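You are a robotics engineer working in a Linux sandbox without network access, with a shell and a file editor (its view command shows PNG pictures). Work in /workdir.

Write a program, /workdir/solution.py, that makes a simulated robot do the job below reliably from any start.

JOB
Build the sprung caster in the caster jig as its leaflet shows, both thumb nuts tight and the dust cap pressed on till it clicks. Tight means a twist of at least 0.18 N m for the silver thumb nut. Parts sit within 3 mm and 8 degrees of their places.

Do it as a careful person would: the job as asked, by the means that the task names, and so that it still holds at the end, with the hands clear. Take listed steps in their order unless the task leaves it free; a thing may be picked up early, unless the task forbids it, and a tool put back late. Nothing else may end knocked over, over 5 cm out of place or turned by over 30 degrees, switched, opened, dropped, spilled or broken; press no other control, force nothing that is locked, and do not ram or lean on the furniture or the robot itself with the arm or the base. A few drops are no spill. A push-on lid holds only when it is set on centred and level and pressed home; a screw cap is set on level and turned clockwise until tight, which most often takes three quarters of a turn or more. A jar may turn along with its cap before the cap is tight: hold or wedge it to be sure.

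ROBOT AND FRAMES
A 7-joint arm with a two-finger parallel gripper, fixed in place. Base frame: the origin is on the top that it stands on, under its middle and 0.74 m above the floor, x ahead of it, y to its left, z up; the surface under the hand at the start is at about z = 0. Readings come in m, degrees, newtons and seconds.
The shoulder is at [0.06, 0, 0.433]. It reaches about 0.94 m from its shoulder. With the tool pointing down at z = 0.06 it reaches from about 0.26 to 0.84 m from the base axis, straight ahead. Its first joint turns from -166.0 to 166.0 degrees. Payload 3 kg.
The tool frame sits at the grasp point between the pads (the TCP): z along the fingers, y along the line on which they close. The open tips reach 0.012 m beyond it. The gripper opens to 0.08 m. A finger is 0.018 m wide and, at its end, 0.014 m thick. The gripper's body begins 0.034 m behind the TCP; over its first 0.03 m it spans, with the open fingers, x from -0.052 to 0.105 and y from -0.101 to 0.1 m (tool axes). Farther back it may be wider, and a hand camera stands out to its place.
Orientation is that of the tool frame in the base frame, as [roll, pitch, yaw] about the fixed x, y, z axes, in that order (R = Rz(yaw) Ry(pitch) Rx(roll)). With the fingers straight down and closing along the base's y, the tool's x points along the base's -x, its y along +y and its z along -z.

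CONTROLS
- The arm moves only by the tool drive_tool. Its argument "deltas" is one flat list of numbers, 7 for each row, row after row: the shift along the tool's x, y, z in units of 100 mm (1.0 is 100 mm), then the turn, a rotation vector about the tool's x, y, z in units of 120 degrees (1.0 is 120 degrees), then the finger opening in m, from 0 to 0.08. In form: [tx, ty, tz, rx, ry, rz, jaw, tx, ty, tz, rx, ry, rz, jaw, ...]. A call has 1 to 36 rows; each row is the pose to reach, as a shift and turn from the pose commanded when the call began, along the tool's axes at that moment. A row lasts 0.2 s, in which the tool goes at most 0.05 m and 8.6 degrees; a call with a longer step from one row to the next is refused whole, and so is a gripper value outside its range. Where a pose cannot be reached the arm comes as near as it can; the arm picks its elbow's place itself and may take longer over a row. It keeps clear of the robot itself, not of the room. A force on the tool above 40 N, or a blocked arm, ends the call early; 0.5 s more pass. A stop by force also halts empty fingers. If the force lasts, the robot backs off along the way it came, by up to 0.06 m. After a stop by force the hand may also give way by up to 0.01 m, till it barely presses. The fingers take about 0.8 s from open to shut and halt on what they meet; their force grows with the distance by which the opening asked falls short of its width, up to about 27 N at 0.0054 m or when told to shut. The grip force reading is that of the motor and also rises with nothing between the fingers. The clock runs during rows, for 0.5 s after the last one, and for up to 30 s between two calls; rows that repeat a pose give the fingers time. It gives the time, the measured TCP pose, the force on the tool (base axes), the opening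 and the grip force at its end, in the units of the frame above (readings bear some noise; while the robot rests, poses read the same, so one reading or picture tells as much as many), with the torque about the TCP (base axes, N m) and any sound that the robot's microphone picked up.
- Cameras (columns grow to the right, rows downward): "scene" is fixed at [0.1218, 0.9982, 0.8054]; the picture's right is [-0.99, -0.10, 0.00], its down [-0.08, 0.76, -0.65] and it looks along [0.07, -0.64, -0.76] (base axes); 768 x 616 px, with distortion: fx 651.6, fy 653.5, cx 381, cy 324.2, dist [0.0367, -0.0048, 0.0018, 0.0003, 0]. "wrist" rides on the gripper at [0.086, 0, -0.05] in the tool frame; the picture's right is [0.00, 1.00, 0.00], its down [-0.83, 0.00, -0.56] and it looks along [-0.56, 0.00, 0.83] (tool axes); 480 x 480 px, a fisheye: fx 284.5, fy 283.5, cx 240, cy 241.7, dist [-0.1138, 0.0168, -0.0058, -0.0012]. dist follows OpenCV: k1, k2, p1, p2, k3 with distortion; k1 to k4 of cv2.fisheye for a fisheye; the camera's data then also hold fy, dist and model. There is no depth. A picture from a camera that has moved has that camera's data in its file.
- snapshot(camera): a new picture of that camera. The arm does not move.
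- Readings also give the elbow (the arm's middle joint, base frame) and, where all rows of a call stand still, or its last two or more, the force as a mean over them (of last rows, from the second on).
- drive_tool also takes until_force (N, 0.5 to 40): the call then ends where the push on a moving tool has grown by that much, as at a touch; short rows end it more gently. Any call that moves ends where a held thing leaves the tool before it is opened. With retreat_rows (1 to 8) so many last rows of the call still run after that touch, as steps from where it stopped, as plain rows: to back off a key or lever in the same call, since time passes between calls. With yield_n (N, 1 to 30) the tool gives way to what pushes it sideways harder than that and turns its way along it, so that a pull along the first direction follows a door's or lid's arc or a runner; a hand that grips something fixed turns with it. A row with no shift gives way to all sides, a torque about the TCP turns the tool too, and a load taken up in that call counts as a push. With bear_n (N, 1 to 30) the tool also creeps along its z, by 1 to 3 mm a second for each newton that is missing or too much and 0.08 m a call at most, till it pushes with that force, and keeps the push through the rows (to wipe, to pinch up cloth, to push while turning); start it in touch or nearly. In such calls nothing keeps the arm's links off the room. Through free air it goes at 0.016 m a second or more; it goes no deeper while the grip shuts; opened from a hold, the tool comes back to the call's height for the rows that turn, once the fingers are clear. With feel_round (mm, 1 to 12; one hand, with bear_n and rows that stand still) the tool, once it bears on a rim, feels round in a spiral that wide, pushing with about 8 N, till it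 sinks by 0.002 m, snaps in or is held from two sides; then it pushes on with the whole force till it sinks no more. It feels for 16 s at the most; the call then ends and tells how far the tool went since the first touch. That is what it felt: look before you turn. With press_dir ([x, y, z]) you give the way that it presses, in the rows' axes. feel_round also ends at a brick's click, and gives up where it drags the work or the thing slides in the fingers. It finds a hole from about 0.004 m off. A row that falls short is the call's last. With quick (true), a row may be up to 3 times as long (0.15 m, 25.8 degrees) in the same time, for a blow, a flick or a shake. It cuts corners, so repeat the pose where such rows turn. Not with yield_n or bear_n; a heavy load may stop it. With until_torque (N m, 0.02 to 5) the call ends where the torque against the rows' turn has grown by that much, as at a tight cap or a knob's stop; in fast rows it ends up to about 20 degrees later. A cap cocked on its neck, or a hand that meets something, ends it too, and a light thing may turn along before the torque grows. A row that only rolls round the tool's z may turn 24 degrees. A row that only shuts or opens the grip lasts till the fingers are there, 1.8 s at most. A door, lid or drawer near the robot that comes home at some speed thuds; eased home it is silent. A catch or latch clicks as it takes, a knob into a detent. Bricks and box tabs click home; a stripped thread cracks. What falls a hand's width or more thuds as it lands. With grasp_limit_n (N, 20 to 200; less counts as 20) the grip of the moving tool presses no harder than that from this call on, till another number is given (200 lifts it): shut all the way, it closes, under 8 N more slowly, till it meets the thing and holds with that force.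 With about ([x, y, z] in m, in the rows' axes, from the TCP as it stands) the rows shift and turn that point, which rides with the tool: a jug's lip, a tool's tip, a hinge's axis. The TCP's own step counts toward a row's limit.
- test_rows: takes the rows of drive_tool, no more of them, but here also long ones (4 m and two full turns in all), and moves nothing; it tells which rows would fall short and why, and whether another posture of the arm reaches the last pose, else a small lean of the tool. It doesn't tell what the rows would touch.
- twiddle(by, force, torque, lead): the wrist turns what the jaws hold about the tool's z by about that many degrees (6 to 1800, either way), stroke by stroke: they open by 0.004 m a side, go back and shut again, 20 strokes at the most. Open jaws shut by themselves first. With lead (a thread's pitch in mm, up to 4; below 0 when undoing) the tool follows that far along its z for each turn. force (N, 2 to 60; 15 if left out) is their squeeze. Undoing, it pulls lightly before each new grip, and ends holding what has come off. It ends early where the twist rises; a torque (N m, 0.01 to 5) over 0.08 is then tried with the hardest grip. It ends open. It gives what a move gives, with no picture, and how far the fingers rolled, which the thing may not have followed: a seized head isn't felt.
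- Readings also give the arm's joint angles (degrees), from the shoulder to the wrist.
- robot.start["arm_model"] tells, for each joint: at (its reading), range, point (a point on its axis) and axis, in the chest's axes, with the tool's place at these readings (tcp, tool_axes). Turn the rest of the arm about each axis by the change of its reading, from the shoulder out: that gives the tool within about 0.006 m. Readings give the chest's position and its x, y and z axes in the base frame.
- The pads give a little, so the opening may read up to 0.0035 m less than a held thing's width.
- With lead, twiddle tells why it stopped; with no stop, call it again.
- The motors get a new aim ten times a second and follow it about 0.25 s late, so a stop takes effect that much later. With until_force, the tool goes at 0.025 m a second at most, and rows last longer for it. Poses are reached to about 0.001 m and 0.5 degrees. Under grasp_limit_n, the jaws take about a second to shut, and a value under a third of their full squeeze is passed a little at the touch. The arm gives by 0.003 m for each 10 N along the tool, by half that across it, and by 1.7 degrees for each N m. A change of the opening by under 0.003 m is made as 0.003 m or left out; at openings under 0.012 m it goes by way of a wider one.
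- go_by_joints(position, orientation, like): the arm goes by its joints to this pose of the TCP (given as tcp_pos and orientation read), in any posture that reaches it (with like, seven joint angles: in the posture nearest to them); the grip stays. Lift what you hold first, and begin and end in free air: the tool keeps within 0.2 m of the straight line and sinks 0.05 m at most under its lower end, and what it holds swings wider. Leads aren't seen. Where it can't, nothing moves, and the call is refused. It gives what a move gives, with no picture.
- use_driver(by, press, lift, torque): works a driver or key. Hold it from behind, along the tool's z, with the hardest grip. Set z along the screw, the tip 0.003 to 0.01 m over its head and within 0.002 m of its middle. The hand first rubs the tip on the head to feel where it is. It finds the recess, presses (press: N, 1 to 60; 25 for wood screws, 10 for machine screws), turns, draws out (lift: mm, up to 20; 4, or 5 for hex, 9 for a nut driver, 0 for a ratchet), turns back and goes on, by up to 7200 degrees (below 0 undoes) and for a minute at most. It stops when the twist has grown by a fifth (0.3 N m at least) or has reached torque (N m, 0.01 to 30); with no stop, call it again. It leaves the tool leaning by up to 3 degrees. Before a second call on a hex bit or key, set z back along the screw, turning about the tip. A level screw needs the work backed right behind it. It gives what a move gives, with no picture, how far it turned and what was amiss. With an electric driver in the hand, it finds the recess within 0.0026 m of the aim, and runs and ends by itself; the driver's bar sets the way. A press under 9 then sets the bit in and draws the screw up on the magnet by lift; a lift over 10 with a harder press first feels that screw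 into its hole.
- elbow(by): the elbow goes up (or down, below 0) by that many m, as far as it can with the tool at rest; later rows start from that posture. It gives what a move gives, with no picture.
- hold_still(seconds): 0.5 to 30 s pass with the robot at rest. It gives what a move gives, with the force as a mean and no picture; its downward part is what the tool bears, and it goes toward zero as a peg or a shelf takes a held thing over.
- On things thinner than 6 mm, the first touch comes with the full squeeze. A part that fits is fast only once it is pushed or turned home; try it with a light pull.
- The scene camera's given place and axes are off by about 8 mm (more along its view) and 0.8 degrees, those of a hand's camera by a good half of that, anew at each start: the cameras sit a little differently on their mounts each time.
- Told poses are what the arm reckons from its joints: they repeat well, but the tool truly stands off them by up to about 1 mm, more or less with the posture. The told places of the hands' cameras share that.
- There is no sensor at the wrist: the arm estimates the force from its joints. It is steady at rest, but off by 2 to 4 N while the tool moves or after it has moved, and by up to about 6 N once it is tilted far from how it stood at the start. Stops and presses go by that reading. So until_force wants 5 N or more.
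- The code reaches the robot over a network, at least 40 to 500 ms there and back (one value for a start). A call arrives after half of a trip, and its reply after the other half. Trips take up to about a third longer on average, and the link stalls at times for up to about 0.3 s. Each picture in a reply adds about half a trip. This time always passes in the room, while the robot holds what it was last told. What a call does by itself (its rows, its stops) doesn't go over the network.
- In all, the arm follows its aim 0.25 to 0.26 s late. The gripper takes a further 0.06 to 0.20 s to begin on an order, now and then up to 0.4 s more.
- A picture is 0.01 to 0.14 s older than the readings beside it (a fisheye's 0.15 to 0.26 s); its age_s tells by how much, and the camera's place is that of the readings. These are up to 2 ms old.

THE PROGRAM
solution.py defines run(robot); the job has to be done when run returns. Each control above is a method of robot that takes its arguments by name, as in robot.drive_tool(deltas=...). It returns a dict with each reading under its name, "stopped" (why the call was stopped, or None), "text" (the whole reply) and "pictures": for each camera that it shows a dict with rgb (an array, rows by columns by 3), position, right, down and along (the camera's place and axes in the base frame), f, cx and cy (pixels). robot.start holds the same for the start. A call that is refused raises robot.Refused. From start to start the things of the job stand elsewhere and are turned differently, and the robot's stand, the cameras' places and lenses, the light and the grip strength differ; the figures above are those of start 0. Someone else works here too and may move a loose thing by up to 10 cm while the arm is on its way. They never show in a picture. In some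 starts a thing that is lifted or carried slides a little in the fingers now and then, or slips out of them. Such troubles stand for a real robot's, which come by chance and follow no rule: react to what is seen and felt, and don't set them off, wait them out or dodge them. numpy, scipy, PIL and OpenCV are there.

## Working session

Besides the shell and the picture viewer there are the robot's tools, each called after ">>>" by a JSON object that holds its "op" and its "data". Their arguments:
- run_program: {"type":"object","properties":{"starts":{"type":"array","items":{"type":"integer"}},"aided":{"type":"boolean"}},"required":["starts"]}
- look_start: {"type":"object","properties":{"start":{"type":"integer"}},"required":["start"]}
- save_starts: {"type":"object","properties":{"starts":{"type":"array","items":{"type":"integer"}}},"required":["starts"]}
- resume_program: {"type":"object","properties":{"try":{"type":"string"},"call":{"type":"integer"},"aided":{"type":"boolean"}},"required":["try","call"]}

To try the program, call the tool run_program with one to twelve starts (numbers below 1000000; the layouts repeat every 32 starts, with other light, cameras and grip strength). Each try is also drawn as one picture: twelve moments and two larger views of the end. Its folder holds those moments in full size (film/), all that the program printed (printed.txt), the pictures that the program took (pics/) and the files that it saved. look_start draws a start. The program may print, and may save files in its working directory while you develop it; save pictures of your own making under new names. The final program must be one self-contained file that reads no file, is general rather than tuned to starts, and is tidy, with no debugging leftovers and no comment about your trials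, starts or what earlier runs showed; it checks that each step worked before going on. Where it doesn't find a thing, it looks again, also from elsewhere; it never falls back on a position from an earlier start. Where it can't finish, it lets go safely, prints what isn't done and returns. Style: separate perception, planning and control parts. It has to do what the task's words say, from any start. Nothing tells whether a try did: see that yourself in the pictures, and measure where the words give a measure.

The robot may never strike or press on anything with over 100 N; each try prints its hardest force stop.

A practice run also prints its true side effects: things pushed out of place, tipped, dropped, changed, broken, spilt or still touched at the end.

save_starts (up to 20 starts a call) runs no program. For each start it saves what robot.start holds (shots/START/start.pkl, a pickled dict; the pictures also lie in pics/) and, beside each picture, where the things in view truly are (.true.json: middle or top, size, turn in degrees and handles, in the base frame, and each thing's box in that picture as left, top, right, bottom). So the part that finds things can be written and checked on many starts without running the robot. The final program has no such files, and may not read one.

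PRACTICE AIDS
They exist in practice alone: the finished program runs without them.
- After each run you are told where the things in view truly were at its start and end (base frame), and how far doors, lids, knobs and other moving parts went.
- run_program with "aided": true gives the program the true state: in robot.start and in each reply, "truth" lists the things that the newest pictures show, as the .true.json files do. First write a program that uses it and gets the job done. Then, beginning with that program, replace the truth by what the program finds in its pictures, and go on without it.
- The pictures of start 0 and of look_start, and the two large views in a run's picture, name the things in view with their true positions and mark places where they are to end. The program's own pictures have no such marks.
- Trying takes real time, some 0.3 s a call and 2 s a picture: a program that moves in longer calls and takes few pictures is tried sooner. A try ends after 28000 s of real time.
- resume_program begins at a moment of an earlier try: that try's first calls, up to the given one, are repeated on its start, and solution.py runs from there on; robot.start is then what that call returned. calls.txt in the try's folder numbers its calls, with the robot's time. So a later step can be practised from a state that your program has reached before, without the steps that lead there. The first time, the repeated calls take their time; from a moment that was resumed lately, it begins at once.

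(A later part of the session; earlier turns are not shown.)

```bash
cd /workdir; cat src/50_kinematics.py src/55_clearance.py src/60_routes.py
```

```text
# =============================================================================
# Planning: the arm's kinematics
# =============================================================================

class Kinematics:
    """The arm's chain, from the model that the robot gives at the start. It works on many poses at once."""

    def __init__(self, start):
        model = start["arm_model"]
        chest = pose(start["chest position"], np.array(start["chest axes"], float).T)
        self.at = np.radians(model["at"])
        low, high = np.array(model["range"], float).T
        spare = np.array([5, 5, 5, 2, 5, 3, 10])
        self.low, self.high = np.radians(low + spare), np.radians(high - spare)
        self.low[3] = np.radians(38)
        self.points = apply(chest, model["point"])
        self.axes = unit(np.array(model["axis"]) @ chest[:3, :3].T)
        self.screws = np.zeros((7, 4, 4))
        self.screws[:, :3, :3] = np.cross(np.eye(3), self.axes[:, None])
        self.screws[:, :3, 3] = np.cross(self.points, self.axes)
        self.tool = measured_pose(start)
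        self.shoulder = self.points[1]

    def chain(self, joints):
        """For rows of joint angles: the tool's poses, and each joint's point and axis."""
        link, points, axes = np.tile(np.eye(4), (len(joints), 1, 1)), [], []
        for angle, point, axis, screw in zip((joints - self.at).T[..., None, None], self.points, self.axes, self.screws):
            points.append(link[:, :3, :3] @ point + link[:, :3, 3])
            axes.append(link[:, :3, :3] @ axis)
            link = link @ (np.eye(4) + np.sin(angle) * screw + (1 - np.cos(angle)) * (screw @ screw))
        return link @ self.tool, np.stack(points, 1), np.stack(axes, 1)

    def _step(self, joints, targets, tidy):
        """One step toward the targets. Returns the new joint angles and how far off the old ones were."""
        tools, points, axes = self.chain(joints)
        turning = Rotation.from_matrix(targets[:, :3, :3] @ tools[:, :3, :3].transpose(0, 2, 1)).as_rotvec()
        error = np.hstack([targets[:, :3, 3] - tools[:, :3, 3], 0.3 * turning])
        miss = np.linalg.norm(error, axis=1)
        error = (error * 0.12 / np.maximum(miss, 0.12)[:, None])[..., None]
        effects = np.concatenate([np.cross(axes, tools[:, None, :3, 3] - points), 0.3 * axes], 2)
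        wish, free = -tidy * joints * [0, 0, 0.15, 0, 0.05, 0, 0], np.ones_like(joints)
        for _ in range(2):
            rows = effects * free[..., None]
            jacobian = rows.transpose(0, 2, 1)
            weights = np.linalg.solve(jacobian @ rows + 2e-4 * np.eye(6), error - jacobian @ wish[..., None])
            change = wish * free + (rows @ weights)[..., 0]
            free[((joints <= self.low) & (change < 0)) | ((joints >= self.high) & (change > 0))] = 0
        return np.clip(joints + change, self.low, self.high), miss

    def solve(self, targets):
        """Joint angles for each target in the plain elbow-up posture, with room to spare; NaN where there are none."""
        targets = np.reshape(targets, (-1, 4, 4))
        joints = np.tile(np.radians([0, 30, 0, 125, 0, 25, 0]), (len(targets), 1))
        joints[:, 0], joints[:, 6] = np.radians(self.bearing(targets[:, :3, 3])), -np.radians(self.twist(targets))
        unsolved = np.arange(len(targets))
        for step in range(25):
            if len(unsolved):
                joints[unsolved], miss = self._step(joints[unsolved], targets[unsolved], step < 6)
                unsolved = unsolved[(miss > 0.001) | (step < 6)]
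        joints[unsolved] = np.nan
        return joints

    def bearing(self, positions):
        return heading(np.asarray(positions) - self.shoulder)

    def twist(self, tools):
        """How far the hand is turned about its own z from facing away from the shoulder."""
        x, z = tools[..., :3, 0], tools[..., :3, 2]
        level_x = x + x[..., 2:] * (z - UP) / np.maximum(1 - z[..., 2:], 1e-6)
        return (heading(-level_x) - self.bearing(tools[..., :3, 3]) + 125) % 360 - 125


def measured_pose(reading):
    return pose(reading["tcp_pos"], Rotation.from_euler("xyz", reading["orientation"], degrees=True).as_matrix())


def hand_pose(position, facing, pitch=0.0):
    """Fingers down, the camera looking along the heading; a pitch above 0 lifts the camera's side."""
    return pose(position) @ turn("z", facing) @ turn("y", pitch) @ pose(axes=np.diag([-1.0, 1.0, -1.0]))


# =============================================================================
# Planning: keeping clear of things
# =============================================================================

# Margins are the gaps to be kept beside things and above them.
BARE, CLOSE, TIGHT = (0.0, 0.0), (0.0005, 0.0005), (0.002, 0.0015)
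FAIR, ROOMY, WIDE = (0.004, 0.0015), (0.007, 0.0015), (0.012, 0.015)
HAND_POINTS = np.vstack([block_surface(block, 7 if block[5] > -100 else 20) for block in HAND_BODY]
                        + [apply(CAMERA_HOUSING[1], block_surface(CAMERA_HOUSING[0], 7))])
ARM_BALL = 0.075 * unit([(x, y, z) for x in range(-2, 3) for y in range(-2, 3) for z in (-2, -1, 0)])


@lru_cache(64)
def hand_points(opening):
    """Points all over the hand, in the tool's frame."""
    return np.vstack([HAND_POINTS] + [block_surface(block, 4) for block in finger_blocks(opening)])


class Obstacles:
    """Everything that the arm must keep off. Since all of it is a relief, the way straight up is always free."""

    def __init__(self, bench, without=(), only=None):
        self.bench = bench
        self.solids = bench.solids(without) if only is None else [(t.shape, t.pose, 0.0) for t in only]
        self.relief = lru_cache(None)(lambda margin: Relief(bench.jig, self.solids, *margin))

    def headroom(self, tools, opening, margin, load=None):
        """How far the hand, and a load given as points in its frame, could sink from each pose and still keep the margin."""
        tools = np.reshape(tools, (-1, 4, 4))
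        openings, room = np.broadcast_to(opening, len(tools)), np.zeros(len(tools))
        for opening in np.unique(openings):
            points = hand_points(round(opening, 3))
            points = points if load is None else np.vstack([points, load])
            room[openings == opening] = self.relief(margin).headroom(tools[openings == opening], points)
        return room

    def strain(self, kinematics, tools):
        """A cost for the arm's posture at each pose: infinite if it is out of reach or the forearm would touch something."""
        joints = kinematics.solve(tools)
        _, points, _ = kinematics.chain(np.nan_to_num(joints))
        spine = points[:, 5:6] + np.array([[0], [0.15], [0.3]]) * (points[:, 3:4] - points[:, 5:6])
        skin = spine[:, :, None] + ARM_BALL
        over_stand = np.linalg.norm(skin[..., :2], axis=-1) < 0.18
        clear = ((skin[..., 2] > self.relief(WIDE).under(skin)) | over_stand).all((1, 2))
        cost = (joints[:, 2] / np.radians(50)) ** 2 + (joints[:, 4] / np.radians(60)) ** 2
        return np.where(clear & np.isfinite(cost), cost, np.inf)


# =============================================================================
# Planning: routes and places to look from
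# =============================================================================

ROW_TIME, ROW_TURN = 0.2, 8.0
CAMERA_PLACE, CAMERA_TILT = np.array([0.086, 0.0, -0.05]), 34.2


def line(start, end, speed):
    """The rows of a straight move."""
    turning = np.linalg.norm(rotation_vector(inverse(start) @ end)) / ROW_TURN
    count = int(np.ceil(max(distance(start[:3, 3], end[:3, 3]) / (speed * ROW_TIME), turning, 1) - 1e-6))
    return [between(start, end, (k + 1) / count) for k in range(count)]


def looking_at(point, facing, pitch, slant, range_):
    """The tool's pose from which the camera sees the point that far off, slant degrees from straight down."""
    hand = hand_pose((0, 0, 0), facing, pitch)
    sight = apply(turn("z", facing) @ turn("y", -slant), -UP)
    return pose(np.asarray(point) - range_ * sight - apply(hand, CAMERA_PLACE)) @ hand


def in_sight(bench, tool, points, farthest):
    """Which of the points the hand's camera would show well: from above, not too far off and with nothing in front."""
    camera = tool @ pose(CAMERA_PLACE) @ turn("y", -CAMERA_TILT)
    sight = apply(inverse(camera), points)
    length = np.linalg.norm(sight, axis=1)
    seen = (sight[:, 2] > 0.72 * length) & (sight[:, 0] > -0.22 * length) & (length < farthest)
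    seen &= camera[2, 3] - points[:, 2] > 0.75 * length
    for shape, where in bench.blockers():
        seen[seen] = ~shape.hides(apply(inverse(where), points[seen]), apply(inverse(where), camera[:3, 3]))
    return seen


def roof_corners(heights):
    """Where the lowest profile that bends only downward, and is nowhere under these heights, has its corners."""
    corners = [0]
    while corners[-1] < len(heights) - 1:
        ahead = heights[corners[-1] + 1:] - heights[corners[-1]]
        slopes = ahead / np.arange(1, len(ahead) + 1)
        corners.append(corners[-1] + 1 + np.flatnonzero(slopes > slopes.max() - 1e-9)[-1])
    return corners


@lru_cache(None)
def ways_to_look(range_, slant):
    """Tool poses that look at the origin, and a cost for how far each is from the wished view along x."""
    options = [(looking_at((0, 0, 0), swing, pitch, slant + flatter, range_ + farther),
                abs(swing) / 60 + abs(pitch) / 25 + flatter / 15 + farther / 0.04)
               for swing in range(-180, 180, 30) for pitch in (0, -15, 15, -30) for flatter in (0, 15, 30)
               for farther in (0, 0.04, 0.09) if -18 < CAMERA_TILT - pitch - slant - flatter < 34]
    return np.array([tool for tool, _ in options]), np.array([cost for _, cost in options])


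def cheapest(costs):
    """The indices of the finite costs, the lowest first."""
    order = np.argsort(costs, kind="stable")
    return order[np.isfinite(costs[order])]


class Router:
    """Finds ways for the hand that the arm can follow and that touch nothing."""

    SPEED = 0.2

    def __init__(self, kinematics):
        self.kinematics = kinematics

    def _polar(self, tool):
        """Radius, bearing, height, twist and lean: in these terms a straight line swings round the shoulder."""
        kin = self.kinematics
        bearing, twist = kin.bearing(tool[:3, 3]), kin.twist(tool)
        lean = rotation_vector(inverse(hand_pose((0, 0, 0), bearing + twist)) @ pose(axes=tool[:3, :3]))
        return np.array([distance(tool[:2, 3], kin.shoulder[:2]), bearing, tool[2, 3], twist, *lean])

    def _cartesian(self, polar):
        radius, bearing, height, twist = polar[:, :4].T
        tools = np.tile(hand_pose(self.kinematics.shoulder * [1, 1, 0], 0), (len(polar), 1, 1))
        facing = Rotation.from_rotvec(np.outer(bearing + twist, UP), degrees=True).as_matrix()
        tools[:, :3, :3] = facing @ tools[:, :3, :3] @ Rotation.from_rotvec(polar[:, 4:], degrees=True).as_matrix()
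        return moved(tools, np.column_stack([radius * np.cos(np.radians(bearing)), radius * np.sin(np.radians(bearing)), height]))

    def _steps(self, a, b, length, degrees):
        """Even steps from a to b in polar terms, none of which shifts or turns the hand by more than that."""
        tools = self._cartesian(np.linspace(a, b, 11))
        shifts = distance(tools[1:, :3, 3], tools[:-1, :3, 3])
        turns = Rotation.from_matrix(tools[1:, :3, :3] @ tools[:-1, :3, :3].transpose(0, 2, 1)).magnitude()
        count = int(np.ceil(10 * max(shifts.max() / length, np.degrees(turns.max()) / degrees) - 1e-6))
        return np.linspace(a, b, count + 1)[1:]

    def _over_things(self, obstacles, stops, opening, load, squeeze):
        """The corners of a way through the stops that is raised as far as it must be.

        With squeeze, it may pass things closely near its ends, which lets it leave the foot of a wall.
        """
        legs = [stops[:1]] + [self._steps(a, b, 0.01, 4) for a, b in zip(stops, stops[1:])]
        way = np.vstack(legs)
        room = obstacles.headroom(self._cartesian(way), opening, WIDE, load)
        if squeeze:
            ends = np.r_[:min(4, len(way)), -min(4, len(way)):0]
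            room[ends] = obstacles.headroom(self._cartesian(way[ends]), opening, TIGHT, load) - WIDE[1]
        heights = way[:, 2] + np.ceil(np.maximum(-room, 0) / 0.01) * 0.01
        corners = roof_corners(heights)
        way[:, 2] = np.interp(np.arange(len(way)), corners, heights[corners])
        return way[np.union1d(corners, np.cumsum([len(leg) for leg in legs]) - 1)]

    def routes(self, obstacles, start, goal, opening, load=None):
        """Clear ways from start to goal as rows, the most direct first."""
        a, b = self._polar(start), self._polar(goal)
        detours = [[], *([[np.clip(p[0], near, far), p[1], max(p[2], low), p[3], *p[4:] * leaning] for p in (a, b)]
                         for near, far, low, leaning in ((0.33, 0.70, 0, 1), (0.36, 0.62, 0.15, 0)))]
        options = []
        for squeeze in (False, True):
            for rank, vias in enumerate(detours):
                corners = self._over_things(obstacles, np.array([a, *vias, b]), opening, load, squeeze)
                options.append((rank + 2 * squeeze + corners[:, 2].max() / 0.05, corners))
        for _, corners in sorted(options, key=lambda option: option[0]):
            stops = [a, *corners, b]
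            rows = np.vstack([self._steps(p, q, self.SPEED * ROW_TIME, ROW_TURN) for p, q in zip(stops, stops[1:])] + [b])
            path = self._cartesian(rows)
            if np.isfinite(obstacles.strain(self.kinematics, path[1:] if len(path) > 1 else path)).all():
                yield list(path)

    def rate_views(self, obstacles, tools, costs, opening):
        """The costs of looking from these poses, with the arm's strain added; infinite where the hand has no room."""
        costs = np.where(obstacles.headroom(tools, opening, WIDE) > 0.005, costs, np.inf)
        free = np.isfinite(costs)
        costs[free] += obstacles.strain(self.kinematics, tools[free])
        return costs

    def viewpoints(self, obstacles, point, facing, range_, slant, opening):
        """Tool poses that give a clear sight of the point, those nearest to the wished view first."""
        tools, costs = ways_to_look(range_, slant)
        tools = pose(point) @ turn("z", facing) @ tools
        surround = point + np.vstack([np.column_stack([circle(0.015, count=6), np.zeros(6)]), [0, 0, 0]])
        sight = (tools[:, :3, :3] @ CAMERA_PLACE + tools[:, :3, 3])[:, None, None] - surround[:, None]
        rays = surround[:, None] + np.linspace(0.15, 0.9, 16)[:, None] * sight
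        hidden = (rays[..., 2] < obstacles.relief(BARE).under(rays)).any(2).mean(1)
        return tools[cheapest(self.rate_views(obstacles, tools, costs + 6 * hidden, opening))]

    def lookouts(self, obstacles, start, points, range_, opening):
        """Tool poses from which many of the points show, the most rewarding first, each with those that it shows."""
        kin = self.kinematics
        aims = points[np.unique(np.round(points[:, :2] / (0.25 * range_)), axis=0, return_index=True)[1]]
        stances = ((0, 10, 10), (0, -10, 30), (70, 10, 10), (-70, 10, 10), (110, 0, 25), (-100, 0, 25))
        tools = np.array([looking_at(aim, kin.bearing(aim) + twist, pitch, slant, range_)
                          for aim in aims for twist, pitch, slant in stances])
        effort = 4 + 4 * distance(start[:3, 3], tools[:, :3, 3]) + np.abs(kin.twist(tools) - kin.twist(start)) / 100
        effort = self.rate_views(obstacles, tools, effort, opening)
        options = [(in_sight(obstacles.bench, tools[k], points, 1.3 * range_), k) for k in cheapest(effort)]
        return [(tools[k], seen) for seen, k in sorted(options, key=lambda option: -option[0].sum() / effort[option[1]])]
```

```bash
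cd /workdir; cat src/65_grips.py src/67_hauls.py
```

```text
# =============================================================================
# Planning: how to take hold of a part and where to let go of it
# =============================================================================

# For round parts: the width, the height on the axis where the pads meet it, and how far that spot
# may lie beyond the TCP, the best first (mm).
ROUND_GRIPS = {
    "spacer": (14.2, 0, (8, 10)), "bearing": (21.2, 0, (8, 10, 11.5)), "tube": (12.5, 0, (7, 9, 10.5)),
    "wheel": (57.4, 0, (5, 7)), "bumper": (21.2, 8, (2, 6, 9)), "nut": (25.2, 3, (5, 7, 9)),
    "barrel": (31.4, 0, (3, 6)), "cap": (31.2, 3.5, (3, 6)),
}
# For the others: the width, the spot between the pads, the headings of the lines they may close on, the depths, a cost.
OTHER_GRIPS = {
    "studded leg": [(72.2, (31.0, 9.0, 42), [16.2], (0, 8), 0), (34.5, (64.9, 5.0, 38), [102.5], (0, 5), 1)]
                   + [(7.7, (*stud, 45), range(0, 180, 15), (0,), 4) for stud in (AXLE, PIVOT)],
    "plain leg": [(48.5, (33.0, 3.2, 3), [95.5], (6, 8, 10.6), 0)],
    "crown": [(30.0, (22, 0, 28), [90], (5, 0), 0)],
}
HOVER = 0.05


class Grip:
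    """A way to hold a part: the tool's pose in the part's frame. Grips of one style differ only by a turn about a round part's axis."""

    def __init__(self, tool, width, cost, style, wide=None):
        self.tool, self.width, self.cost, self.style = tool, width * MM, cost, style
        self.wide = wide or min(self.width + 0.012, 0.08)
        self.loose = wide or min(self.width + 0.006, 0.08)


def pinches(width, spot, closing, depths, cost, name):
    """The grips that close on a spot along that heading, with the hand pitched in any way."""
    return [Grip(hand_pose(np.array(spot) * MM, closing - 90, pitch) @ shift(z=-depth * MM), width, cost + 0.3 * order,
                 (name, pitch, depth)) for pitch in range(-170, 181, 10) for order, depth in enumerate(depths)]


@lru_cache(None)
def grips(kind):
    """Every grip on this kind of part."""
    if kind not in ROUND:
        return [grip for width, spot, closings, depths, cost in OTHER_GRIPS[kind] for closing in closings for flip in (0, 180)
                for grip in pinches(width, spot, closing + flip, depths, cost, (spot, closing + flip))]
    width, height, depths = ROUND_GRIPS[kind]
    length = np.ptp(SHAPES[kind].points[:, 2]) / MM
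    across = [grip for closing in range(0, 360, 15) for grip in pinches(width, (0, 0, height), closing, depths, 0, "across")]
    by_corners = [Grip(grip.tool @ shift(x=side * 0.006), width, 1, ("corner", side, grip.style[1])) for side in (-1, 1)
                  for closing in range(0, 360, 15) for grip in pinches(width, (0, 0, height), closing, (11,), 0, None)]
    endways = [Grip(turn("x", side) @ grip.tool, length, grip.cost, ("endways", side, grip.style[2]))
               for side in (-90, 90) for grip in pinches(length, (0, 0, 0), 90, depths, 1, None)]
    return across + endways + (by_corners if kind == "nut" else [])


def way_in(tools):
    """The upward direction along which the open fingers pass on both sides of a part."""
    return unit(UP - tools[..., :3, 1] * tools[..., 2:3, 1])


def awkwardness(kinematics, tools):
    """A cost for leaning and twisting the hand; infinite where it would lean too far."""
    lean, roll = angle_between(tools[:, :3, 2], -UP), np.abs(90 - angle_between(tools[:, :3, 1], UP))
    twist = kinematics.twist(tools)
    cost = lean / 15 + roll / 10 + np.abs(twist - 25) / 200 + np.maximum(np.abs(twist - 45) - 115, 0) / 15
    return np.where((lean < 65) & (roll < 32), cost, np.inf)


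def rate_approach(kinematics, obstacles, tools, openings, costs, ways=None, length=HOVER):
    """Add to the costs of these poses, which the hand comes to from that far along their ways; infinite where it can't."""
    costs = costs + awkwardness(kinematics, tools)
    openings = np.broadcast_to(openings, len(tools))
    ways = length * (way_in(tools) if ways is None else np.broadcast_to(ways, (len(tools), 3)))
    trials = [(TIGHT, share, np.inf) for share in (0, 0.2, 0.45, 0.7, 1)] + [(FAIR, 0, 2.0), (ROOMY, 0, 0.6)]
    for margin, share, penalty in trials:
        left = np.isfinite(costs)
        room = obstacles.headroom(moved(tools[left], ways[left] * share), openings[left], margin)
        costs[left] += np.where(room < -1e-4, penalty, 0)
    for share in (0, 1):
        left = np.isfinite(costs)
        costs[left] += obstacles.strain(kinematics, moved(tools[left], ways[left] * share)) / 2
    return costs


class RoughGrips:
    """Grips by the very edges of the pads, with the hand askew, which still do to fetch a round part out of a corner."""

    def __init__(self, kinematics, obstacles, thing):
        self.kinematics, self.obstacles, self.thing = kinematics, obstacles, thing
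        self.width = ROUND_GRIPS[thing.kind][0]
        corners = thing.shape.corners()
        widest = corners[np.hypot(corners[:, 0], corners[:, 1]) > (self.width / 2 - 1) * MM, 2]
        self.band = np.arange(widest.min(), widest.max(), 0.5 * MM)

    def _tools(self, trials):
        """A trial is the hand's facing, pitch and roll, and the x and z of the part's middle in the tool's frame."""
        tools = np.tile(pose(self.thing.middle), (len(trials), 1, 1))
        tools[:, :3, :3] = Rotation.from_euler("ZYX", trials[:, :3], degrees=True).as_matrix() @ hand_pose((0, 0, 0), 0)[:3, :3]
        return moved(tools, -tools[:, :3, 0] * trials[:, 3:4] - tools[:, :3, 2] * trials[:, 4:5])

    def _purchase(self, tools):
        """How long a line each pad has on the part's side, the shorter of the two, and how far askew they meet it."""
        axis, closing = self.thing.pose[:3, 2], tools[:, :3, 1]
        side = unit(closing - np.outer(closing @ axis, axis)) * self.width * MM / 2
        lines = apply(self.thing.pose, np.outer(self.band, UP)) + np.stack([side, -side], 1)[:, :, None]
        x, _, z = np.einsum("nsbj,njk->knsb", lines - tools[:, None, None, :3, 3], tools[:, :3, :3])
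        on_pad = (np.abs(x) < 0.007) & (-0.005 < z) & (z < 0.0115)
        return on_pad.sum(2).min(1) * 0.5 * MM, np.abs(90 - angle_between(closing, axis))

    def _opening(self, skew):
        return np.minimum(self.width * MM + 0.008 + 0.003 * np.round(skew / 15), 0.08)

    def _rate(self, trials):
        """The trials' costs, and by how much the hand would have to be higher."""
        tools = self._tools(trials)
        purchase, skew = self._purchase(tools)
        costs = awkwardness(self.kinematics, tools) / 2 + skew / 10 + 0.015 / np.clip(purchase, 1e-9, 0.008)
        costs[(purchase < 0.003) | (skew > 30)] = np.inf
        lack = np.zeros(len(tools))
        for margin, height in ((CLOSE, 0), (CLOSE, 0.02), (CLOSE, HOVER), (TIGHT, 0), (FAIR, 0)):
            left = np.isfinite(costs) & (lack < 0.02)
            poses = moved(tools[left], way_in(tools[left]) * height)
            shortfall = np.maximum(-self.obstacles.headroom(poses, self._opening(skew[left]), margin), 0)
            if margin == CLOSE:
                lack[left] = np.maximum(lack[left], shortfall)
            else:
                costs[left] += shortfall > 0
        for height in (0, HOVER):
            left = np.isfinite(costs) & (lack < 0.02)
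            costs[left] += self.obstacles.strain(self.kinematics, moved(tools[left], way_in(tools[left]) * height)) / 2
        return np.where(lack < 0.02, costs + 2 * lack / MM, np.inf), lack

    def search(self):
        """The best grips that a few rounds of random trials turn up."""
        random = np.random.default_rng(len(self.thing.failed_grips))
        low, high = np.array([[0, -60, -30, -0.012, 0], [360, 60, 30, 0.012, 0.01 + self.thing.shape.radius]])
        trials = random.uniform(low, high, (40000, 5))
        for spread in (0.04, 0.03, 0.02, 0.01, 0.01):
            best = trials[cheapest(self._rate(trials)[0])[:60]]
            if len(best) == 0:
                return []
            trials = np.vstack([best, np.repeat(best, 30, 0) + random.normal(0, spread, (30 * len(best), 5)) * (high - low)])
        costs, lack = self._rate(trials)
        tools = self._tools(trials[cheapest(np.where(lack > 0, np.inf, costs))[::20]])
        return [Grip(inverse(self.thing.pose) @ tool, self.width, 0, "rough", opening)
                for tool, opening in zip(tools, self._opening(self._purchase(tools)[1]))]


class Plan:
    """A grip, the part's pose as that grip reckons it, and goals for the part, the best first.

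    A goal is a pose and how far before it the hand must stop. The pose is in the frame of the
    part's seat or, if the plan only parks the part on the bench, in the base frame.
    """

    def __init__(self, where, grip, goals, parks=False):
        self.where, self.grip, self.goals, self.parks = where, grip, goals, parks


class GripPlanner:
    """Plans the moving of one part to its seat, by way of a free place on the bench if need be."""

    def __init__(self, kinematics, bench, thing, seat):
        self.kinematics, self.bench, self.thing, self.seat = kinematics, bench, thing, seat
        self.others = Obstacles(bench, (thing,))

    @cached_property
    def picks(self):
        """The cost, the part's pose and the grip for every way to take the part, the best first."""
        options = [(where, grip) for where in alike_poses(self.thing.kind, self.thing.pose) for grip in grips(self.thing.kind)]
        tools = np.array([where @ grip.tool for where, grip in options])
        costs = np.array([grip.cost for _, grip in options])
        for failed in self.thing.failed_grips:
            costs += 3 * (np.abs(tools - failed)[:, :3, 1:3].max((1, 2)) < 0.4)
        costs = rate_approach(self.kinematics, Obstacles(self.bench), tools, [grip.wide for _, grip in options], costs)
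        return [(costs[k], *options[k]) for k in cheapest(costs)]

    @property
    def difficulty(self):
        return self.picks[0][0] if self.picks else np.inf

    def _seatings(self, styles):
        """For each of these styles of grip, the cost, the grip and the shortfall of every way to seat the part, the best first."""
        home, way = self.bench.home(self.seat)
        options = [grip for grip in grips(self.thing.kind) if grip.style in styles and (home @ grip.tool)[2, 2] < -0.6
                   and (self.thing.kind != "nut" or grip.style[:2] == ("across", 0))]
        if not options:
            return {}
        tools, loose = home @ np.array([grip.tool for grip in options]), [grip.loose for grip in options]
        rooms = [self.others.headroom(tools, opening, TIGHT) for opening in (loose, [grip.width + 0.002 for grip in options])]
        short = -np.min(rooms, 0, initial=0)
        costs = np.where(short <= self.seat.drop + 1e-4, short / 0.02, np.inf)
        short[short < 0.001] = 0
        tools = moved(tools, np.outer(short, UP))
        costs = rate_approach(self.kinematics, self.others, tools, loose, costs, way, self.seat.lead + 0.012)
        seatings = {}
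        for k in cheapest(costs):
            seatings.setdefault(options[k].style, []).append((costs[k], options[k], short[k]))
        return seatings

    def direct(self):
        """Plans that bring the part straight to its seat, the best first."""
        seatings = self._seatings({grip.style for _, _, grip in self.picks})
        picks = [pick for pick in self.picks if pick[2].style in seatings]
        for _, where, grip in sorted(picks, key=lambda pick: pick[0] + seatings[pick[2].style][0][0]):
            yield Plan(where, grip, [(alike.tool @ inverse(grip.tool), short) for _, alike, short in seatings[grip.style]])

    @cached_property
    def _free_places(self):
        """Places on the bare bench, well within reach, the roomiest first."""
        spacing = 0.005
        grid = np.stack(np.meshgrid(np.arange(-0.44, 0.56, spacing), np.arange(BENCH_FRONT, 0.3, spacing), [0]), -1)[:, :, 0]
        places = apply(self.bench.jig, grid) * [1, 1, 0]
        heights = np.pad(self.others.relief(BARE).under(places)[1:-1, 1:-1], 1, constant_values=0.01)
        heights[distance(places, self.bench.jig[:3, 3]) < 0.07] = 0.1
        for origin in self.bench.hauled_from.values():
            heights[distance(places, origin[:3, 3]) < 0.15] = 0.02
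        gap, gap_to_tall = (ndimage.distance_transform_edt(heights <= limit) * spacing for limit in (0, 0.035))
        merit = np.minimum(gap, 0.07) + np.minimum(gap_to_tall, 0.13) - 0.1 * distance(places, self.bench.jig[:3, 3])
        radius = distance(places[..., :2], self.kinematics.shoulder[:2])
        merit[(radius < 0.33) | (radius > 0.64) | (gap < self.thing.shape.radius + 0.015)] = -np.inf
        chosen = []
        while len(chosen) < 10 and np.isfinite(merit.max()):
            chosen.append(places.reshape(-1, 3)[merit.argmax()])
            merit[distance(places, chosen[-1]) < 0.04] = -np.inf
        return chosen

    def _parkings(self, grip, held):
        """Goals that stand the part on the bench tilted as it is in the pose "held", the best first."""
        held = turn("z", -heading(-(held @ grip.tool)[:3, 0])) @ held
        outline = apply(held, self.thing.shape.points)
        held = moved(held, [*-outline.mean(0)[:2], -outline[:, 2].min()])
        short = max(TIGHT[1] - apply(held @ grip.tool, hand_points(round(grip.wide, 3)))[:, 2].min(), 0)
        if short > 0.003 or not self._free_places:
            return []
        facings = np.arange(-90, 181, 30)
        targets = np.array([pose(place) @ turn("z", self.kinematics.bearing(place) + facing) @ held
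                            for place in self._free_places for facing in facings])
        costs = np.repeat(np.arange(len(self._free_places)) * 0.3, len(facings))
        costs = rate_approach(self.kinematics, self.others, moved(targets @ grip.tool, short * UP), grip.wide, costs, UP)
        return [(targets[k], short) for k in cheapest(costs)]

    def _tilts(self, grip):
        """Poses of the held part for setting it down, each with a cost for how it would topple and come to lie."""
        wanted, options = self.bench.home(self.seat)[0][2, :3], []
        for pitch in range(-50, 71, 10):
            held = hand_pose((0, 0, 0), 0, pitch) @ inverse(grip.tool)
            rest = settled(self.thing.kind, held[2, :3])
            amiss, fall = (tilt_between(self.thing.kind, rest, other) for other in (wanted, held[2, :3]))
            options.append((amiss / 10 + fall / 8 + abs(pitch) / 60, held))
        return sorted(options, key=lambda option: option[0])

    def by_parking(self):
        """Plans that set the part down again, within easy reach and as near to the right way up as can be."""
        best_of_style = {grip.style: (cost, where, grip) for cost, where, grip in reversed(self.picks)}
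        options = [(cost + more, where, grip, held) for cost, where, grip in best_of_style.values()
                   for more, held in self._tilts(grip)]
        for _, where, grip, held in sorted(options, key=lambda option: option[0]):
            goals = self._parkings(grip, held)
            if goals:
                yield Plan(where, grip, goals, parks=True)

    def by_rough_grip(self):
        """Plans that take the part as best they can and set it down in the open, tilted as it now is."""
        where = self.thing.pose
        for grip in RoughGrips(self.kinematics, self.others, self.thing).search() if self.thing.kind in ROUND else []:
            goals = self._parkings(grip, where)
            if goals:
                yield Plan(where, grip, goals, parks=True)

    def resting_places(self, grip):
        """Goals for setting down the part that is held so."""
        return next(filter(None, (self._parkings(grip, held) for _, held in self._tilts(grip))), [])


# =============================================================================
# Planning: pulling a kitting board to where a part on it can be reached, and back
# =============================================================================

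class Haul:
    """The grip on a board's peg or rail, and the board's motions (in the base frame) that follow from the hand's shifts."""

    def __init__(self, grip, shifts, motions):
        self.grip, self.shifts, self.motions = grip, shifts, motions


class HaulPlanner:
    """A rail holds the board's heading. About a peg it swivels, and swings after the hand like a trailer."""

    STEP, MOST_STEPS, MOST_TURN, FRICTION_RADIUS = 0.015, 14, 50, 0.119

    def __init__(self, kinematics, bench, board):
        self.kinematics, self.bench, self.board = kinematics, bench, board
        self.cargo = [board] + bench.riders(board)
        self.others = Obstacles(bench, self.cargo)
        self.origin = bench.hauled_from.get(board.kind, board.pose)
        points = [apply(t.pose, t.shape.points) for t in self.cargo[1:]]
        edge = np.column_stack([divided(board.shape.bodies[0][1][:96:24, :2], [60]), np.zeros(240)])
        self.outline = np.vstack([apply(board.pose, edge)] + [p[::5] for p in points])
        self.ground = Relief(bench.jig, self.others.solids, 0.004, 0, self.outline[:, 2].max() + 0.003)

    def _handles(self):
        """For each peg and rail that the hand can take: its place, the best grips and their costs, and how it steers the board."""
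        pegs = [((*peg, 12), 12, range(0, 360, 15), True) for peg in PEGS[self.board.kind]]
        rails = [((x, y, 12), 8, (0, 180), False) for x in RAILS[self.board.kind] for y in (-95, -55)]
        for spot, width, closings, swivels in pegs + rails:
            options = [Grip(moved(hand_pose(np.array(spot) * MM, closing - 90, pitch) @ shift(z=-0.012),
                                  UP * 0.0093 * abs(np.sin(np.radians(pitch)))), width, 0, "handle")
                       for closing in closings for pitch in (0, -15, 15, -25, 25)]
            tools = self.board.pose @ np.array([grip.tool for grip in options])
            costs = rate_approach(self.kinematics, Obstacles(self.bench), tools, options[0].wide, 0.0)
            best = cheapest(costs)[:12]
            lever = np.hypot(*spot[:2]) * MM
            if len(best):
                steering = 1 / (lever + self.FRICTION_RADIUS ** 2 / lever) if swivels else 0.0
                yield apply(self.board.pose, np.array(spot) * MM), [options[k] for k in best], costs[best], steering

    @staticmethod
    def _motions(handle, states):
        """A state is the handle's shift in x and y and the board's turn about it (radians)."""
        motions = np.tile(np.eye(4), (len(states), 1, 1))
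        motions[:, :3, :3] = Rotation.from_rotvec(np.outer(states[:, 2], UP)).as_matrix()
        return moved(motions, handle + states * [1, 1, 0] - motions[:, :3, :3] @ handle)

    def _hits(self, motions):
        points = self.outline @ motions[:, :3, :3].transpose(0, 2, 1) + motions[:, None, :3, 3]
        return (self.ground.under(points) > 0).sum(1)

    def strayed(self, motions):
        """How far the board would be from where it first lay, and by how many degrees it would be turned."""
        poses = inverse(self.origin) @ motions @ self.board.pose
        return np.linalg.norm(poses[..., :3, 3], axis=-1), np.abs(heading(poses[..., :3, 0]))

    @property
    def is_astray(self):
        gap, angle = self.strayed(np.eye(4))
        return gap > 0.03 or angle > 15

    def _ways(self, handle, tools, opening, steering):
        """Ever longer clear ways as rows of states, and for each of them which of the tool poses can follow it."""
        ways, usable, seen = np.zeros((1, 1, 3)), np.ones((1, len(tools)), bool), set()
        hits, steps = self._hits(np.eye(4)[None]), circle(self.STEP, count=16)
        for _ in range(self.MOST_STEPS):
            parent = np.repeat(np.arange(len(ways)), len(steps))
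            step, states = np.tile(steps, (len(ways), 1)), ways[parent, -1]
            lever = unit(self._motions(handle, states)[:, :2, :2] @ (handle - self.board.pose[:3, 3])[:2])
            states = states + np.column_stack([step, steering * (lever[:, 0] * step[:, 1] - lever[:, 1] * step[:, 0])])
            motions = self._motions(handle, states)
            new_hits = self._hits(motions)
            cells = [tuple(cell) for cell in np.round(states / [0.008, 0.008, 0.05])]
            free = np.flatnonzero((new_hits <= hits[parent]) & (self.strayed(motions)[1] < self.MOST_TURN))
            fresh = np.array(list({cells[k]: k for k in free if cells[k] not in seen}.values()), int)
            seen.update(cells[k] for k in fresh)
            hands = moved(np.broadcast_to(tools, (len(fresh), *tools.shape)), states[fresh, None] * [1, 1, 0])
            usable = usable[parent[fresh]] & (self.others.headroom(hands, opening, FAIR) > 0).reshape(-1, len(tools))
            fresh, usable = fresh[usable.any(1)], usable[usable.any(1)]
            if len(fresh) == 0:
                return
            ways, hits = np.concatenate([ways[parent[fresh]], states[fresh, None]], 1), new_hits[fresh]
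            yield ways, usable

    def _hauls(self, rate):
        """Hauls, the best first; rate gives a cost for each of the board's motions."""
        options = []
        for handle, grips_, grip_costs, steering in self._handles():
            tools = self.board.pose @ np.array([grip.tool for grip in grips_])
            for ways, usable in self._ways(handle, tools, grips_[0].wide, steering):
                effort = 0.3 * ways.shape[1]
                if options and effort + grip_costs[0] / 2 > min(option[0] for option in options):
                    break
                costs = rate(self._motions(handle, ways[:, -1]))[:, None] + np.where(usable, grip_costs / 2 + effort, np.inf)
                rows, columns = np.unravel_index(cheapest(costs.ravel())[:60], costs.shape)
                strain = self.others.strain(self.kinematics, moved(tools[columns], ways[rows, -1] * [1, 1, 0]))
                options += [(costs[r, c] + more / 2, Haul(grips_[c], ways[r] * [1, 1, 0], self._motions(handle, ways[r])))
                            for r, c, more in zip(rows, columns, strain) if np.isfinite(more)]
        return [haul for _, haul in sorted(options, key=lambda option: option[0])]

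    def uncovering(self, thing):
        """Hauls after which the hand can take this part off the board."""
        options = [(where @ grip.tool, grip) for where in alike_poses(thing.kind, thing.pose) for grip in grips(thing.kind)]
        tools, wide = np.array([tool for tool, _ in options]), np.array([grip.wide for _, grip in options])
        free = np.flatnonzero(angle_between(tools[:, :3, 2], -UP) < 42)
        free = free[Obstacles(self.bench, only=self.cargo).headroom(tools[free], wide[free], TIGHT) > -1e-4]
        free = free[np.argsort([options[k][1].cost for k in free], kind="stable")]
        free = free[np.unique(np.round(tools[free, :3, :3].reshape(-1, 9) * 2.5), axis=0, return_index=True)[1]]

        def rate(motions):
            costs = rate_approach(self.kinematics, self.others, (motions[:, None] @ tools[free]).reshape(-1, 4, 4),
                                  np.tile(wide[free], len(motions)), 0.0)
            return costs.reshape(len(motions), -1).min(1, initial=np.inf)

        return self._hauls(rate)

    def returning(self):
        """Hauls that bring the board nearer to where it first lay."""
        def rate(motions):
            costs, now = (gap / 0.01 + angle / 8 for gap, angle in (self.strayed(motions), self.strayed(np.eye(4))))
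            return np.where(costs < now - 0.5, costs, np.inf)

        return self._hauls(rate)
```

```bash
cd /workdir/dev; cat tracing.py; echo ------; cat vw.py; echo -----; cat ed.py; echo -----; cat lg; echo ----; cat lib.py; echo; cat harness.py; ls ../runs | tail -5
```

```text
"""dev only: logs what the job does, saves views and checkpoints"""
import lib
from harness import *
import traceback
LOG=[]; STATE={}
T0=time.time()
def log(*a):
    R=STATE['R']; print(f"[{R.n} t{STATE['rig'].arm.reading['clock']:.0f}]",*a,file=STATE['f'],flush=True)
def mm(v): return np.round(np.asarray(v)*1000,1)
def dp(A,B,shape=None):
    m=np.zeros(3) if shape is None else shape.middle
    return f"d{mm(apply(B,m)-apply(A,m))} r{np.round(rotation_vector(B@inverse(A)),1)}"
def tru(kind,near):
    c=[t for t in getattr(STATE['R'],'last_truth',[]) if KINDS.get(t['name'])==kind]
    if not c: return ''
    t=min(c,key=lambda t:distance(t['centre'],near)); return f" TRUE{mm(t['centre']-near)} tilt {t['tilt']}"
def wrap(owner,name,after=None,before=None):
    f=getattr(owner,name)
    def g(*a,**k):
        b=before(*a,**k) if before else None
        t=time.time()
        try: r=f(*a,**k)
        except Setback as e:
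            if after: log(name,'!!',e)
            raise
        if after:
            m=after(r,b,*a,**k)
            if m is not None: log(name,m,f'({time.time()-t:.0f}s)' if time.time()-t>8 else '')
        return r
    setattr(owner,name,g)
def vn(views): return 'v'+','.join(str(getattr(v,'number','?')) for v in views)
def snapped(v,b,rig,point=None):
    v.number=STATE['R'].n
    pickle.dump(dict(tool=v.tool,width=rig.arm.width,corr=rig.correction,point=point,jig=rig.bench and rig.bench.jig,colour=rig.bench and rig.bench.colour,
        held=rig.held and rig.held.kind,in_hand=rig.in_hand,things=rig.bench and [(t.kind,t.pose,t.seat and t.seat.name,t is rig.held) for t in rig.bench.things]),open(f'v{v.number:03d}.pkl','wb'))
def unblocked(v):
    import copy; v=copy.copy(v); v.blockers=v.blockers[:-1]; return v
def no_screwing():
    """dev: leave the nuts on top of their studs, to save real time"""
    Handler.screw=lambda s:True
    for s in SEATS:
        if s.kind=='nut' and s.bottom: s.place=moved(s.place,UP*s.bottom); s.lead-=s.bottom; s.bottom=0.
def install():
    if STATE.get('installed'): return
    STATE['installed']=1
    wrap(Rig,'snap',snapped)
    wrap(Rig,'calibrate',lambda r,b,rig:f'{r} {p6(rig.correction)}')
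    wrap(Rig,'travel',lambda r,b,rig,goal,onward=():None if r else f'NO WAY to {mm(goal[:3,3])} twist {rig.arm.kinematics.twist(goal):.0f} lean {angle_between(goal[:3,2],-UP):.0f}')
    real_test=Counted.__getattr__
    def spy(s,name):
        f=real_test(s,name)
        if name!='test_rows': return f
        def g(**k):
            r=f(**k)
            if 'would fall short' in r['text']: log('test_rows',np.degrees(STATE['rig'].arm.joints).round(),len(k['deltas'])//7,r['text'][18:170])
            return r
        return g
    Counted.__getattr__=spy
    wrap(Arm,'change_posture',lambda r,b,arm,j:f'{b} -> {np.degrees(arm.joints).round()}',lambda arm,j:np.degrees(arm.joints).round())
    wrap(Arm,'drive',lambda r,b,arm,path,**k:None if not r and not arm.reading.get('heard') else f"{str(r)[:70]} F{arm.force} w{arm.width*1000:.1f} {k} {arm.reading.get('heard') or ''} {[l for l in arm.reading['text'].splitlines() if 'hardest' in l]}")
    wrap(Arm,'act',lambda r,b,arm,c,**k:f"{c} {r.get('fingers rolled')} {r['stopped']} z{arm.tool[2,3]*1000:.1f} j7 {np.degrees(arm.joints[6]):.0f} {r.get('heard') or ''}")
    wrap(lib,'take_stock',lambda r,b,bench,views:vn(views)+' '+'; '.join(f'{t.kind} {mm(t.middle)}{tru(t.kind,t.middle)}' for t in bench.things if t.holder is None and t.seat is None))
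    wrap(lib,'sightings',lambda r,b,bench,views,kind,area:f"{kind} {[(round(float(s.merit),2),mm(s.middle).round().tolist()) for s in r]}")
    wrap(lib,'track',lambda r,b,t,views,*a:f"{t.kind} {vn(views)} {r} {dp(b,t.pose,t.shape)} s{support_for(t.shape,views[-1],t.pose):.2f}{tru(t.kind,t.middle)}",lambda t,*a:t.pose)
    wrap(Scout,'inspect',lambda r,b,s,t:f"{t.kind} {r and vn(r)} {dp(b,t.pose,t.shape)} at {mm(t.middle)} tilt {angle_between(t.pose[:3,2],UP):.0f} steady {t.steady} s{r and round(fit(t.shape,r,t.pose,(.1,)*6,(2,))[1],2)}{tru(t.kind,t.middle)}",lambda s,t:t.pose)
    wrap(lib,'track_assembly',lambda r,b,bench,views:f"{vn(views)} {dp(b,bench.pose_of('studded leg'))} s{r:.2f}",lambda bench,views:bench.pose_of('studded leg'))
    wrap(lib,'track_in_hand',lambda r,b,shape,view,ih,sp:None if sp[0]!=1 else f"{vn([view])} {dp(ih,r[0],shape)} s{r[1]:.2f}"+tru(STATE['rig'].held.kind,apply(view.tool@r[0],shape.middle)))
    wrap(lib,'gap_in_seat',lambda r,b,bench,views,seat:f"{seat.name} {vn(views)} gap {r[0]*1000:.1f} {dp(bench.home(seat)[0],r[1])} s{r[2]:.2f}{tru(seat.kind,apply(r[1],SHAPES[seat.kind].middle))}")
    wrap(Handler,'grasp',lambda r,b,h,t,g,v:f"{t.kind} {r} style {g.style} w{h.arm.width*1000:.1f} twist {h.arm.kinematics.twist(h.arm.tool):.0f} lean {angle_between(h.arm.tool[:3,2],-UP):.0f}")
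    wrap(Handler,'push',lambda r,b,h,seat:f"{seat.name} {r} gap {h._gap(seat)*1000:.1f} short {h.short*1000:.0f} twist {h.arm.kinematics.twist(h.arm.tool):.0f} F{h.arm.force}")
    wrap(Handler,'park',lambda r,b,h,*a:'done')
    wrap(Handler,'_tighten',lambda r,b,h:f'{r:.3f} now {h.arm.twisting:.3f}')
    wrap(Handler,'haul',lambda r,b,h,bd,hl:f'{bd.kind} {r} w{hl.grip.width*1000:.0f} plan {mm(hl.shifts[-1])} {dp(b,bd.pose)}',lambda h,bd,hl:bd.pose)
    wrap(lib,'track_board',lambda r,b,bench,v,bd:f'{bd.kind} {vn([v])} {r} {dp(b,bd.pose)}',lambda bench,v,bd:bd.pose)
    wrap(Handler,'_look_at_load',lambda r,b,h:f"{vn([r])} {dp(b,h.rig.in_hand,h.rig.held.shape)} s{support_for(h.rig.held.shape,unblocked(r),r.tool@h.rig.in_hand):.2f}",lambda h:h.rig.in_hand)
    wrap(Handler,'_check_hold',lambda *a:None)
    def ck(job,seat):
        log('=====',seat.name,f'real {time.time()-T0:.0f} cpu {time.process_time():.0f}'); R=job.rig.arm.robot; job.rig.arm.robot=None
        try: pickle.dump((R.n,job,SEATS),open(f'ck{SEATS.index(seat):02d}.pkl','wb'))
        finally: job.rig.arm.robot=R
    def budget(scout,kind):
        STATE['searches']=STATE.get('searches',0)+1
        if STATE['searches']>3: raise RuntimeError('too many searches')
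    wrap(Scout,'search',lambda r,b,s,k:k,budget)
    wrap(Job,'fill',lambda *a:None,ck)
    wrap(Job,'_make_way',lambda *a:'done'); wrap(Job,'_put_aside',lambda r,b,j,t:f'{t.kind} {r}')
def begin(robot,job=None,n=0):
    install(); R=STATE['R']=Counted(robot,n); STATE['f']=open('log.txt','a')
    if job is None: job=Job(R)
    job.rig.arm.robot=R; STATE['rig']=job.rig
    return job
def traced_run(robot):
    t0=time.time(); job=begin(robot); Job.__init__=lambda s,r:s.__dict__.update(job.__dict__)
    try: lib.run(STATE['R'])
    except Exception: log(traceback.format_exc()); print(traceback.format_exc()[-300:])
    log('END'); print(f'real {time.time()-t0:.0f}s cpu {time.process_time():.0f}s')
def resumed(robot,path):
    n,job,seats=pickle.load(open(path,'rb')); SEATS[:]=seats
    for t in job.rig.bench.things: t.shape=SHAPES[t.kind]
    return begin(robot,job,n)
------
"""dev: load traced views.  python vw.py RUN n n n ... -> dev/v.png crops with model overlay"""
from devlib import *
def rundir(r): return glob.glob(f'/workdir/runs/{r}')[0] if '_' in r else r
def tv(run,n):
    d=rundir(run); m=pickle.load(open(f'{d}/v{n:03d}.pkl','rb'))
    num=lambda f:int(''.join(c for c in f.split('/')[-1] if c.isdigit()))
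    back=sorted(map(num,glob.glob(d+'/v*.pkl')))[::-1].index(n); f=sorted(glob.glob(d+'/pics/*_wrist.json'),key=num)[::-1][back]
    p=json.load(open(f)); p['rgb']=cv2.imread(f[:-4]+'png')[:,:,::-1].copy()
    v=hand_view(p,m['tool'],m['width'],m['corr']); v.meta=m; v.number=n
    if m['jig'] is not None:
        b=Bench(m['jig']); b.colour=m['colour']
        for k,P,seat,held in m['things']:
            t=Thing(k,P); t.seat=next((s for s in SEATS if s.name==seat),None); b.things.append(t)
            if held: v.held=t
        v.bench=b; v.blockers+=b.blockers()+([] if m['point'] is None else b.neighbours(m['point']))
    return v
def crop(v,point,size=120,sc=3,items=(),gamma=.7):
    if items: return draw(v,items,size,sc,centre=v.project(point),gamma=gamma)
    o=v.project(point)-size/2; M=np.array([[sc,0,-o[0]*sc],[0,sc,-o[1]*sc]],float)
    im=cv2.warpAffine(np.ascontiguousarray(v.rgb[:,:,::-1]),M,(int(size*sc),int(size*sc)),flags=cv2.INTER_CUBIC)
    return (255*(im/255.)**gamma).astype(np.uint8)
def save(ims,n): cv2.imwrite('/workdir/dev/v.png',mont(ims,n))
if __name__=='__main__':
    size=int(sys.argv[1]); ims=[]
    for a in sys.argv[2:]:
        if '_' in a: run=a; continue
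        v=tv(run,int(a)); p=v.meta['point']
        if p is None: p=apply(v.tool,[0,0,.012])
        ims.append(crop(v,p,size,360/size)); cv2.putText(ims[-1],a,(4,14),0,.5,(0,255,255),1)
    save(ims,min(len(ims),4))
-----
import glob
def ed(prefix,*pairs):
    p=glob.glob(f'/workdir/src/{prefix}*')[0] if prefix[0].isdigit() else prefix; s=open(p).read()
    for a,b in zip(pairs[::2],pairs[1::2]):
        assert s.count(a)==1,(s.count(a),a[:80]); s=s.replace(a,b)
    open(p,'w').write(s)
def cut(prefix,first,last,new):
    """replace from the start of `first` up to (not including) `last`; last=None: to the end"""
    p=glob.glob(f'/workdir/src/{prefix}*')[0]; s=open(p).read(); assert s.count(first)==1,first
    i=s.index(first); j=len(s) if last is None else s.index(last,i+1); open(p,'w').write(s[:i]+new+s[j:])
-----
#!/bin/bash
# lg RUN FROM [N]: condensed log
f=/workdir/runs/$1/log.txt
sed -n "/$2/,\$p" $f | grep -v -e go_by -e change_posture | sed -e 's/stopped in row \([0-9]*\): the force on the tool changed by as much as was aske[^F]*/force@\1 /' -e 's/  */ /g' -e 's/\[ /[/g' -e 's/ \]/]/g' -e 's/ tilt 0//g' -e 's/\[\]//' | uniq -f2 | cut -c1-${W:-170} | head -${3:-40}
----
import glob,pickle,sys,time,json
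sys.path.insert(0,'/workdir/dev')
for _f in sorted(glob.glob('/workdir/src/*.py')):
    exec(compile(open(_f).read(),_f,'exec'))
from mont import mont
np.set_printoptions(precision=4,suppress=True,linewidth=170)
MOUNT0=pose([0.086,0,-0.05],np.array([[0,1,0],[-0.8267,0,-0.5625],[-0.5625,0,0.8267]]).T)
def handmask(v):
    yy,xx=np.mgrid[:480,:480]
    v.usable[(np.hypot(xx-240,yy-241)>262)|(yy>400)]=0
def lv(f,corr=np.eye(4),cam='wrist',fing=True):
    o=pickle.load(open(f,'rb')); v=View(o['pictures'][cam],corr); v.o=o
    if cam=='wrist':
        handmask(v)
        if fing: v.usable[315:,50:160]=0; v.usable[315:,330:440]=0
    return v
def draw(v,items,size=120,sc=4,centre=None,gamma=0.7):
    px=[edges_in_view(s,v,inverse(v.pose)@p)[1] for s,p in items]
    allp=np.vstack(px)
    c=centre if centre is not None else ((allp.min(0)+allp.max(0))/2 if len(allp) else v.project(items[0][1][:3,3]))
    o=np.array(c)-size/2
    M=np.array([[sc,0,-o[0]*sc],[0,sc,-o[1]*sc]],float)
    im=cv2.warpAffine(np.ascontiguousarray(v.rgb[:,:,::-1]),M,(int(size*sc),int(size*sc)),flags=cv2.INTER_CUBIC)
    im=(255*(im/255.)**gamma).astype(np.uint8)
    for k,p in enumerate(px):
        for q in p: cv2.circle(im,tuple(np.round((q-o)*sc*16).astype(int).tolist()),16,[(0,255,0),(255,0,255),(0,255,255),(255,255,0)][k%4],-1,cv2.LINE_AA,4)
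    return im
def bundle(build,par,sig,views,place,reaches=(8,6,4,3,2,2,2),pv=None):
    """fit shape parameters too. build(par)->Shape, place(par,k,view)->in_camera"""
    par=np.array(par,float);p0=par.copy();sig=np.array(sig,float)
    for reach in reaches:
        S=build(par);h=np.minimum(sig*1e-3,1e-3)
        Ss=[build(par+h*e).points for e in np.eye(len(par))]
        J=[];r=[];w=[];vi=[]
        for k,v in enumerate(views):
            idx,px,n,wt=edges_in_view(S,v,place(par,k,v))
            if not len(idx): continue
            off,cl=nearest_edges(v,px,n,reach)
            J.append(np.column_stack([((v.pixel_of(apply(place(par+h*e,k,v),P[idx]))-px)*n).sum(1)/hh for e,P,hh in zip(np.eye(len(par)),Ss,h)]))
            r.append(off);w.append(wt*cl);vi.append(np.full(len(off),k))
        J=np.vstack(J);r=np.concatenate(r);w=np.concatenate(w);vi=np.concatenate(vi);d=np.zeros(len(par));sc=max(.25*reach,.45)
        for _ in range(6):
            t=w/(1+((r-J@d)/sc)**2);H=J.T@(J*t[:,None])+np.diag(sig**-2.)
            d=np.linalg.solve(H,J.T@(t*r)-(par-p0)/sig**2)
        par+=d
    e=r-J@d
    print('rms per view',np.round([np.sqrt(np.average(np.minimum(e[vi==k]**2,1),weights=w[vi==k]+1e-9)) for k in np.unique(vi)],2))
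    return par,np.sqrt(np.diag(np.linalg.inv(H)))

from devlib import *
import os
class Counted:
    def __init__(s,robot,n=0):
        s._r=robot; s.n=n; s.start=robot.start; s.Refused=robot.Refused; s.truth={}; s.verbose=False; s._see(robot.start)
    def _see(s,r):
        if r.get('truth'): s.last_truth=r['truth']
    def __getattr__(s,name):
        if name.startswith('_') or name=='last_truth': raise AttributeError(name)
        f=getattr(s._r,name)
        def g(**k):
            s.n+=1; r=f(**k); s._see(r)
            if s.verbose and name not in('snapshot','test_rows'):
                t=r['text'].split('\n'); t=[l for l in t if not l.startswith(('tcp_pos','orientation','joint','elbow','chest','wrist_force','moment','gripper_','clock','truth'))]
                print(f"  [{s.n}] {name} F={np.round(r['wrist_force'],1)} w={r['gripper_width']*1000:.1f} {' | '.join(t)[:260]}")
            return r
        return g
def checkpoint(obj,rig,tag):
    robot=rig.arm.robot; rig.arm.robot=None
    try: pickle.dump((robot.n,obj),open(f'ck_{tag}.pkl','wb'))
    finally: rig.arm.robot=robot
    print('checkpoint',tag,'call',robot.n)
def p6(P): return f"{np.round(P[:3,3]*1000,2)} {np.round(rotation_vector(P),2)}"
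033_start60
034_start49
035_start49
036_start49
037_start49
```

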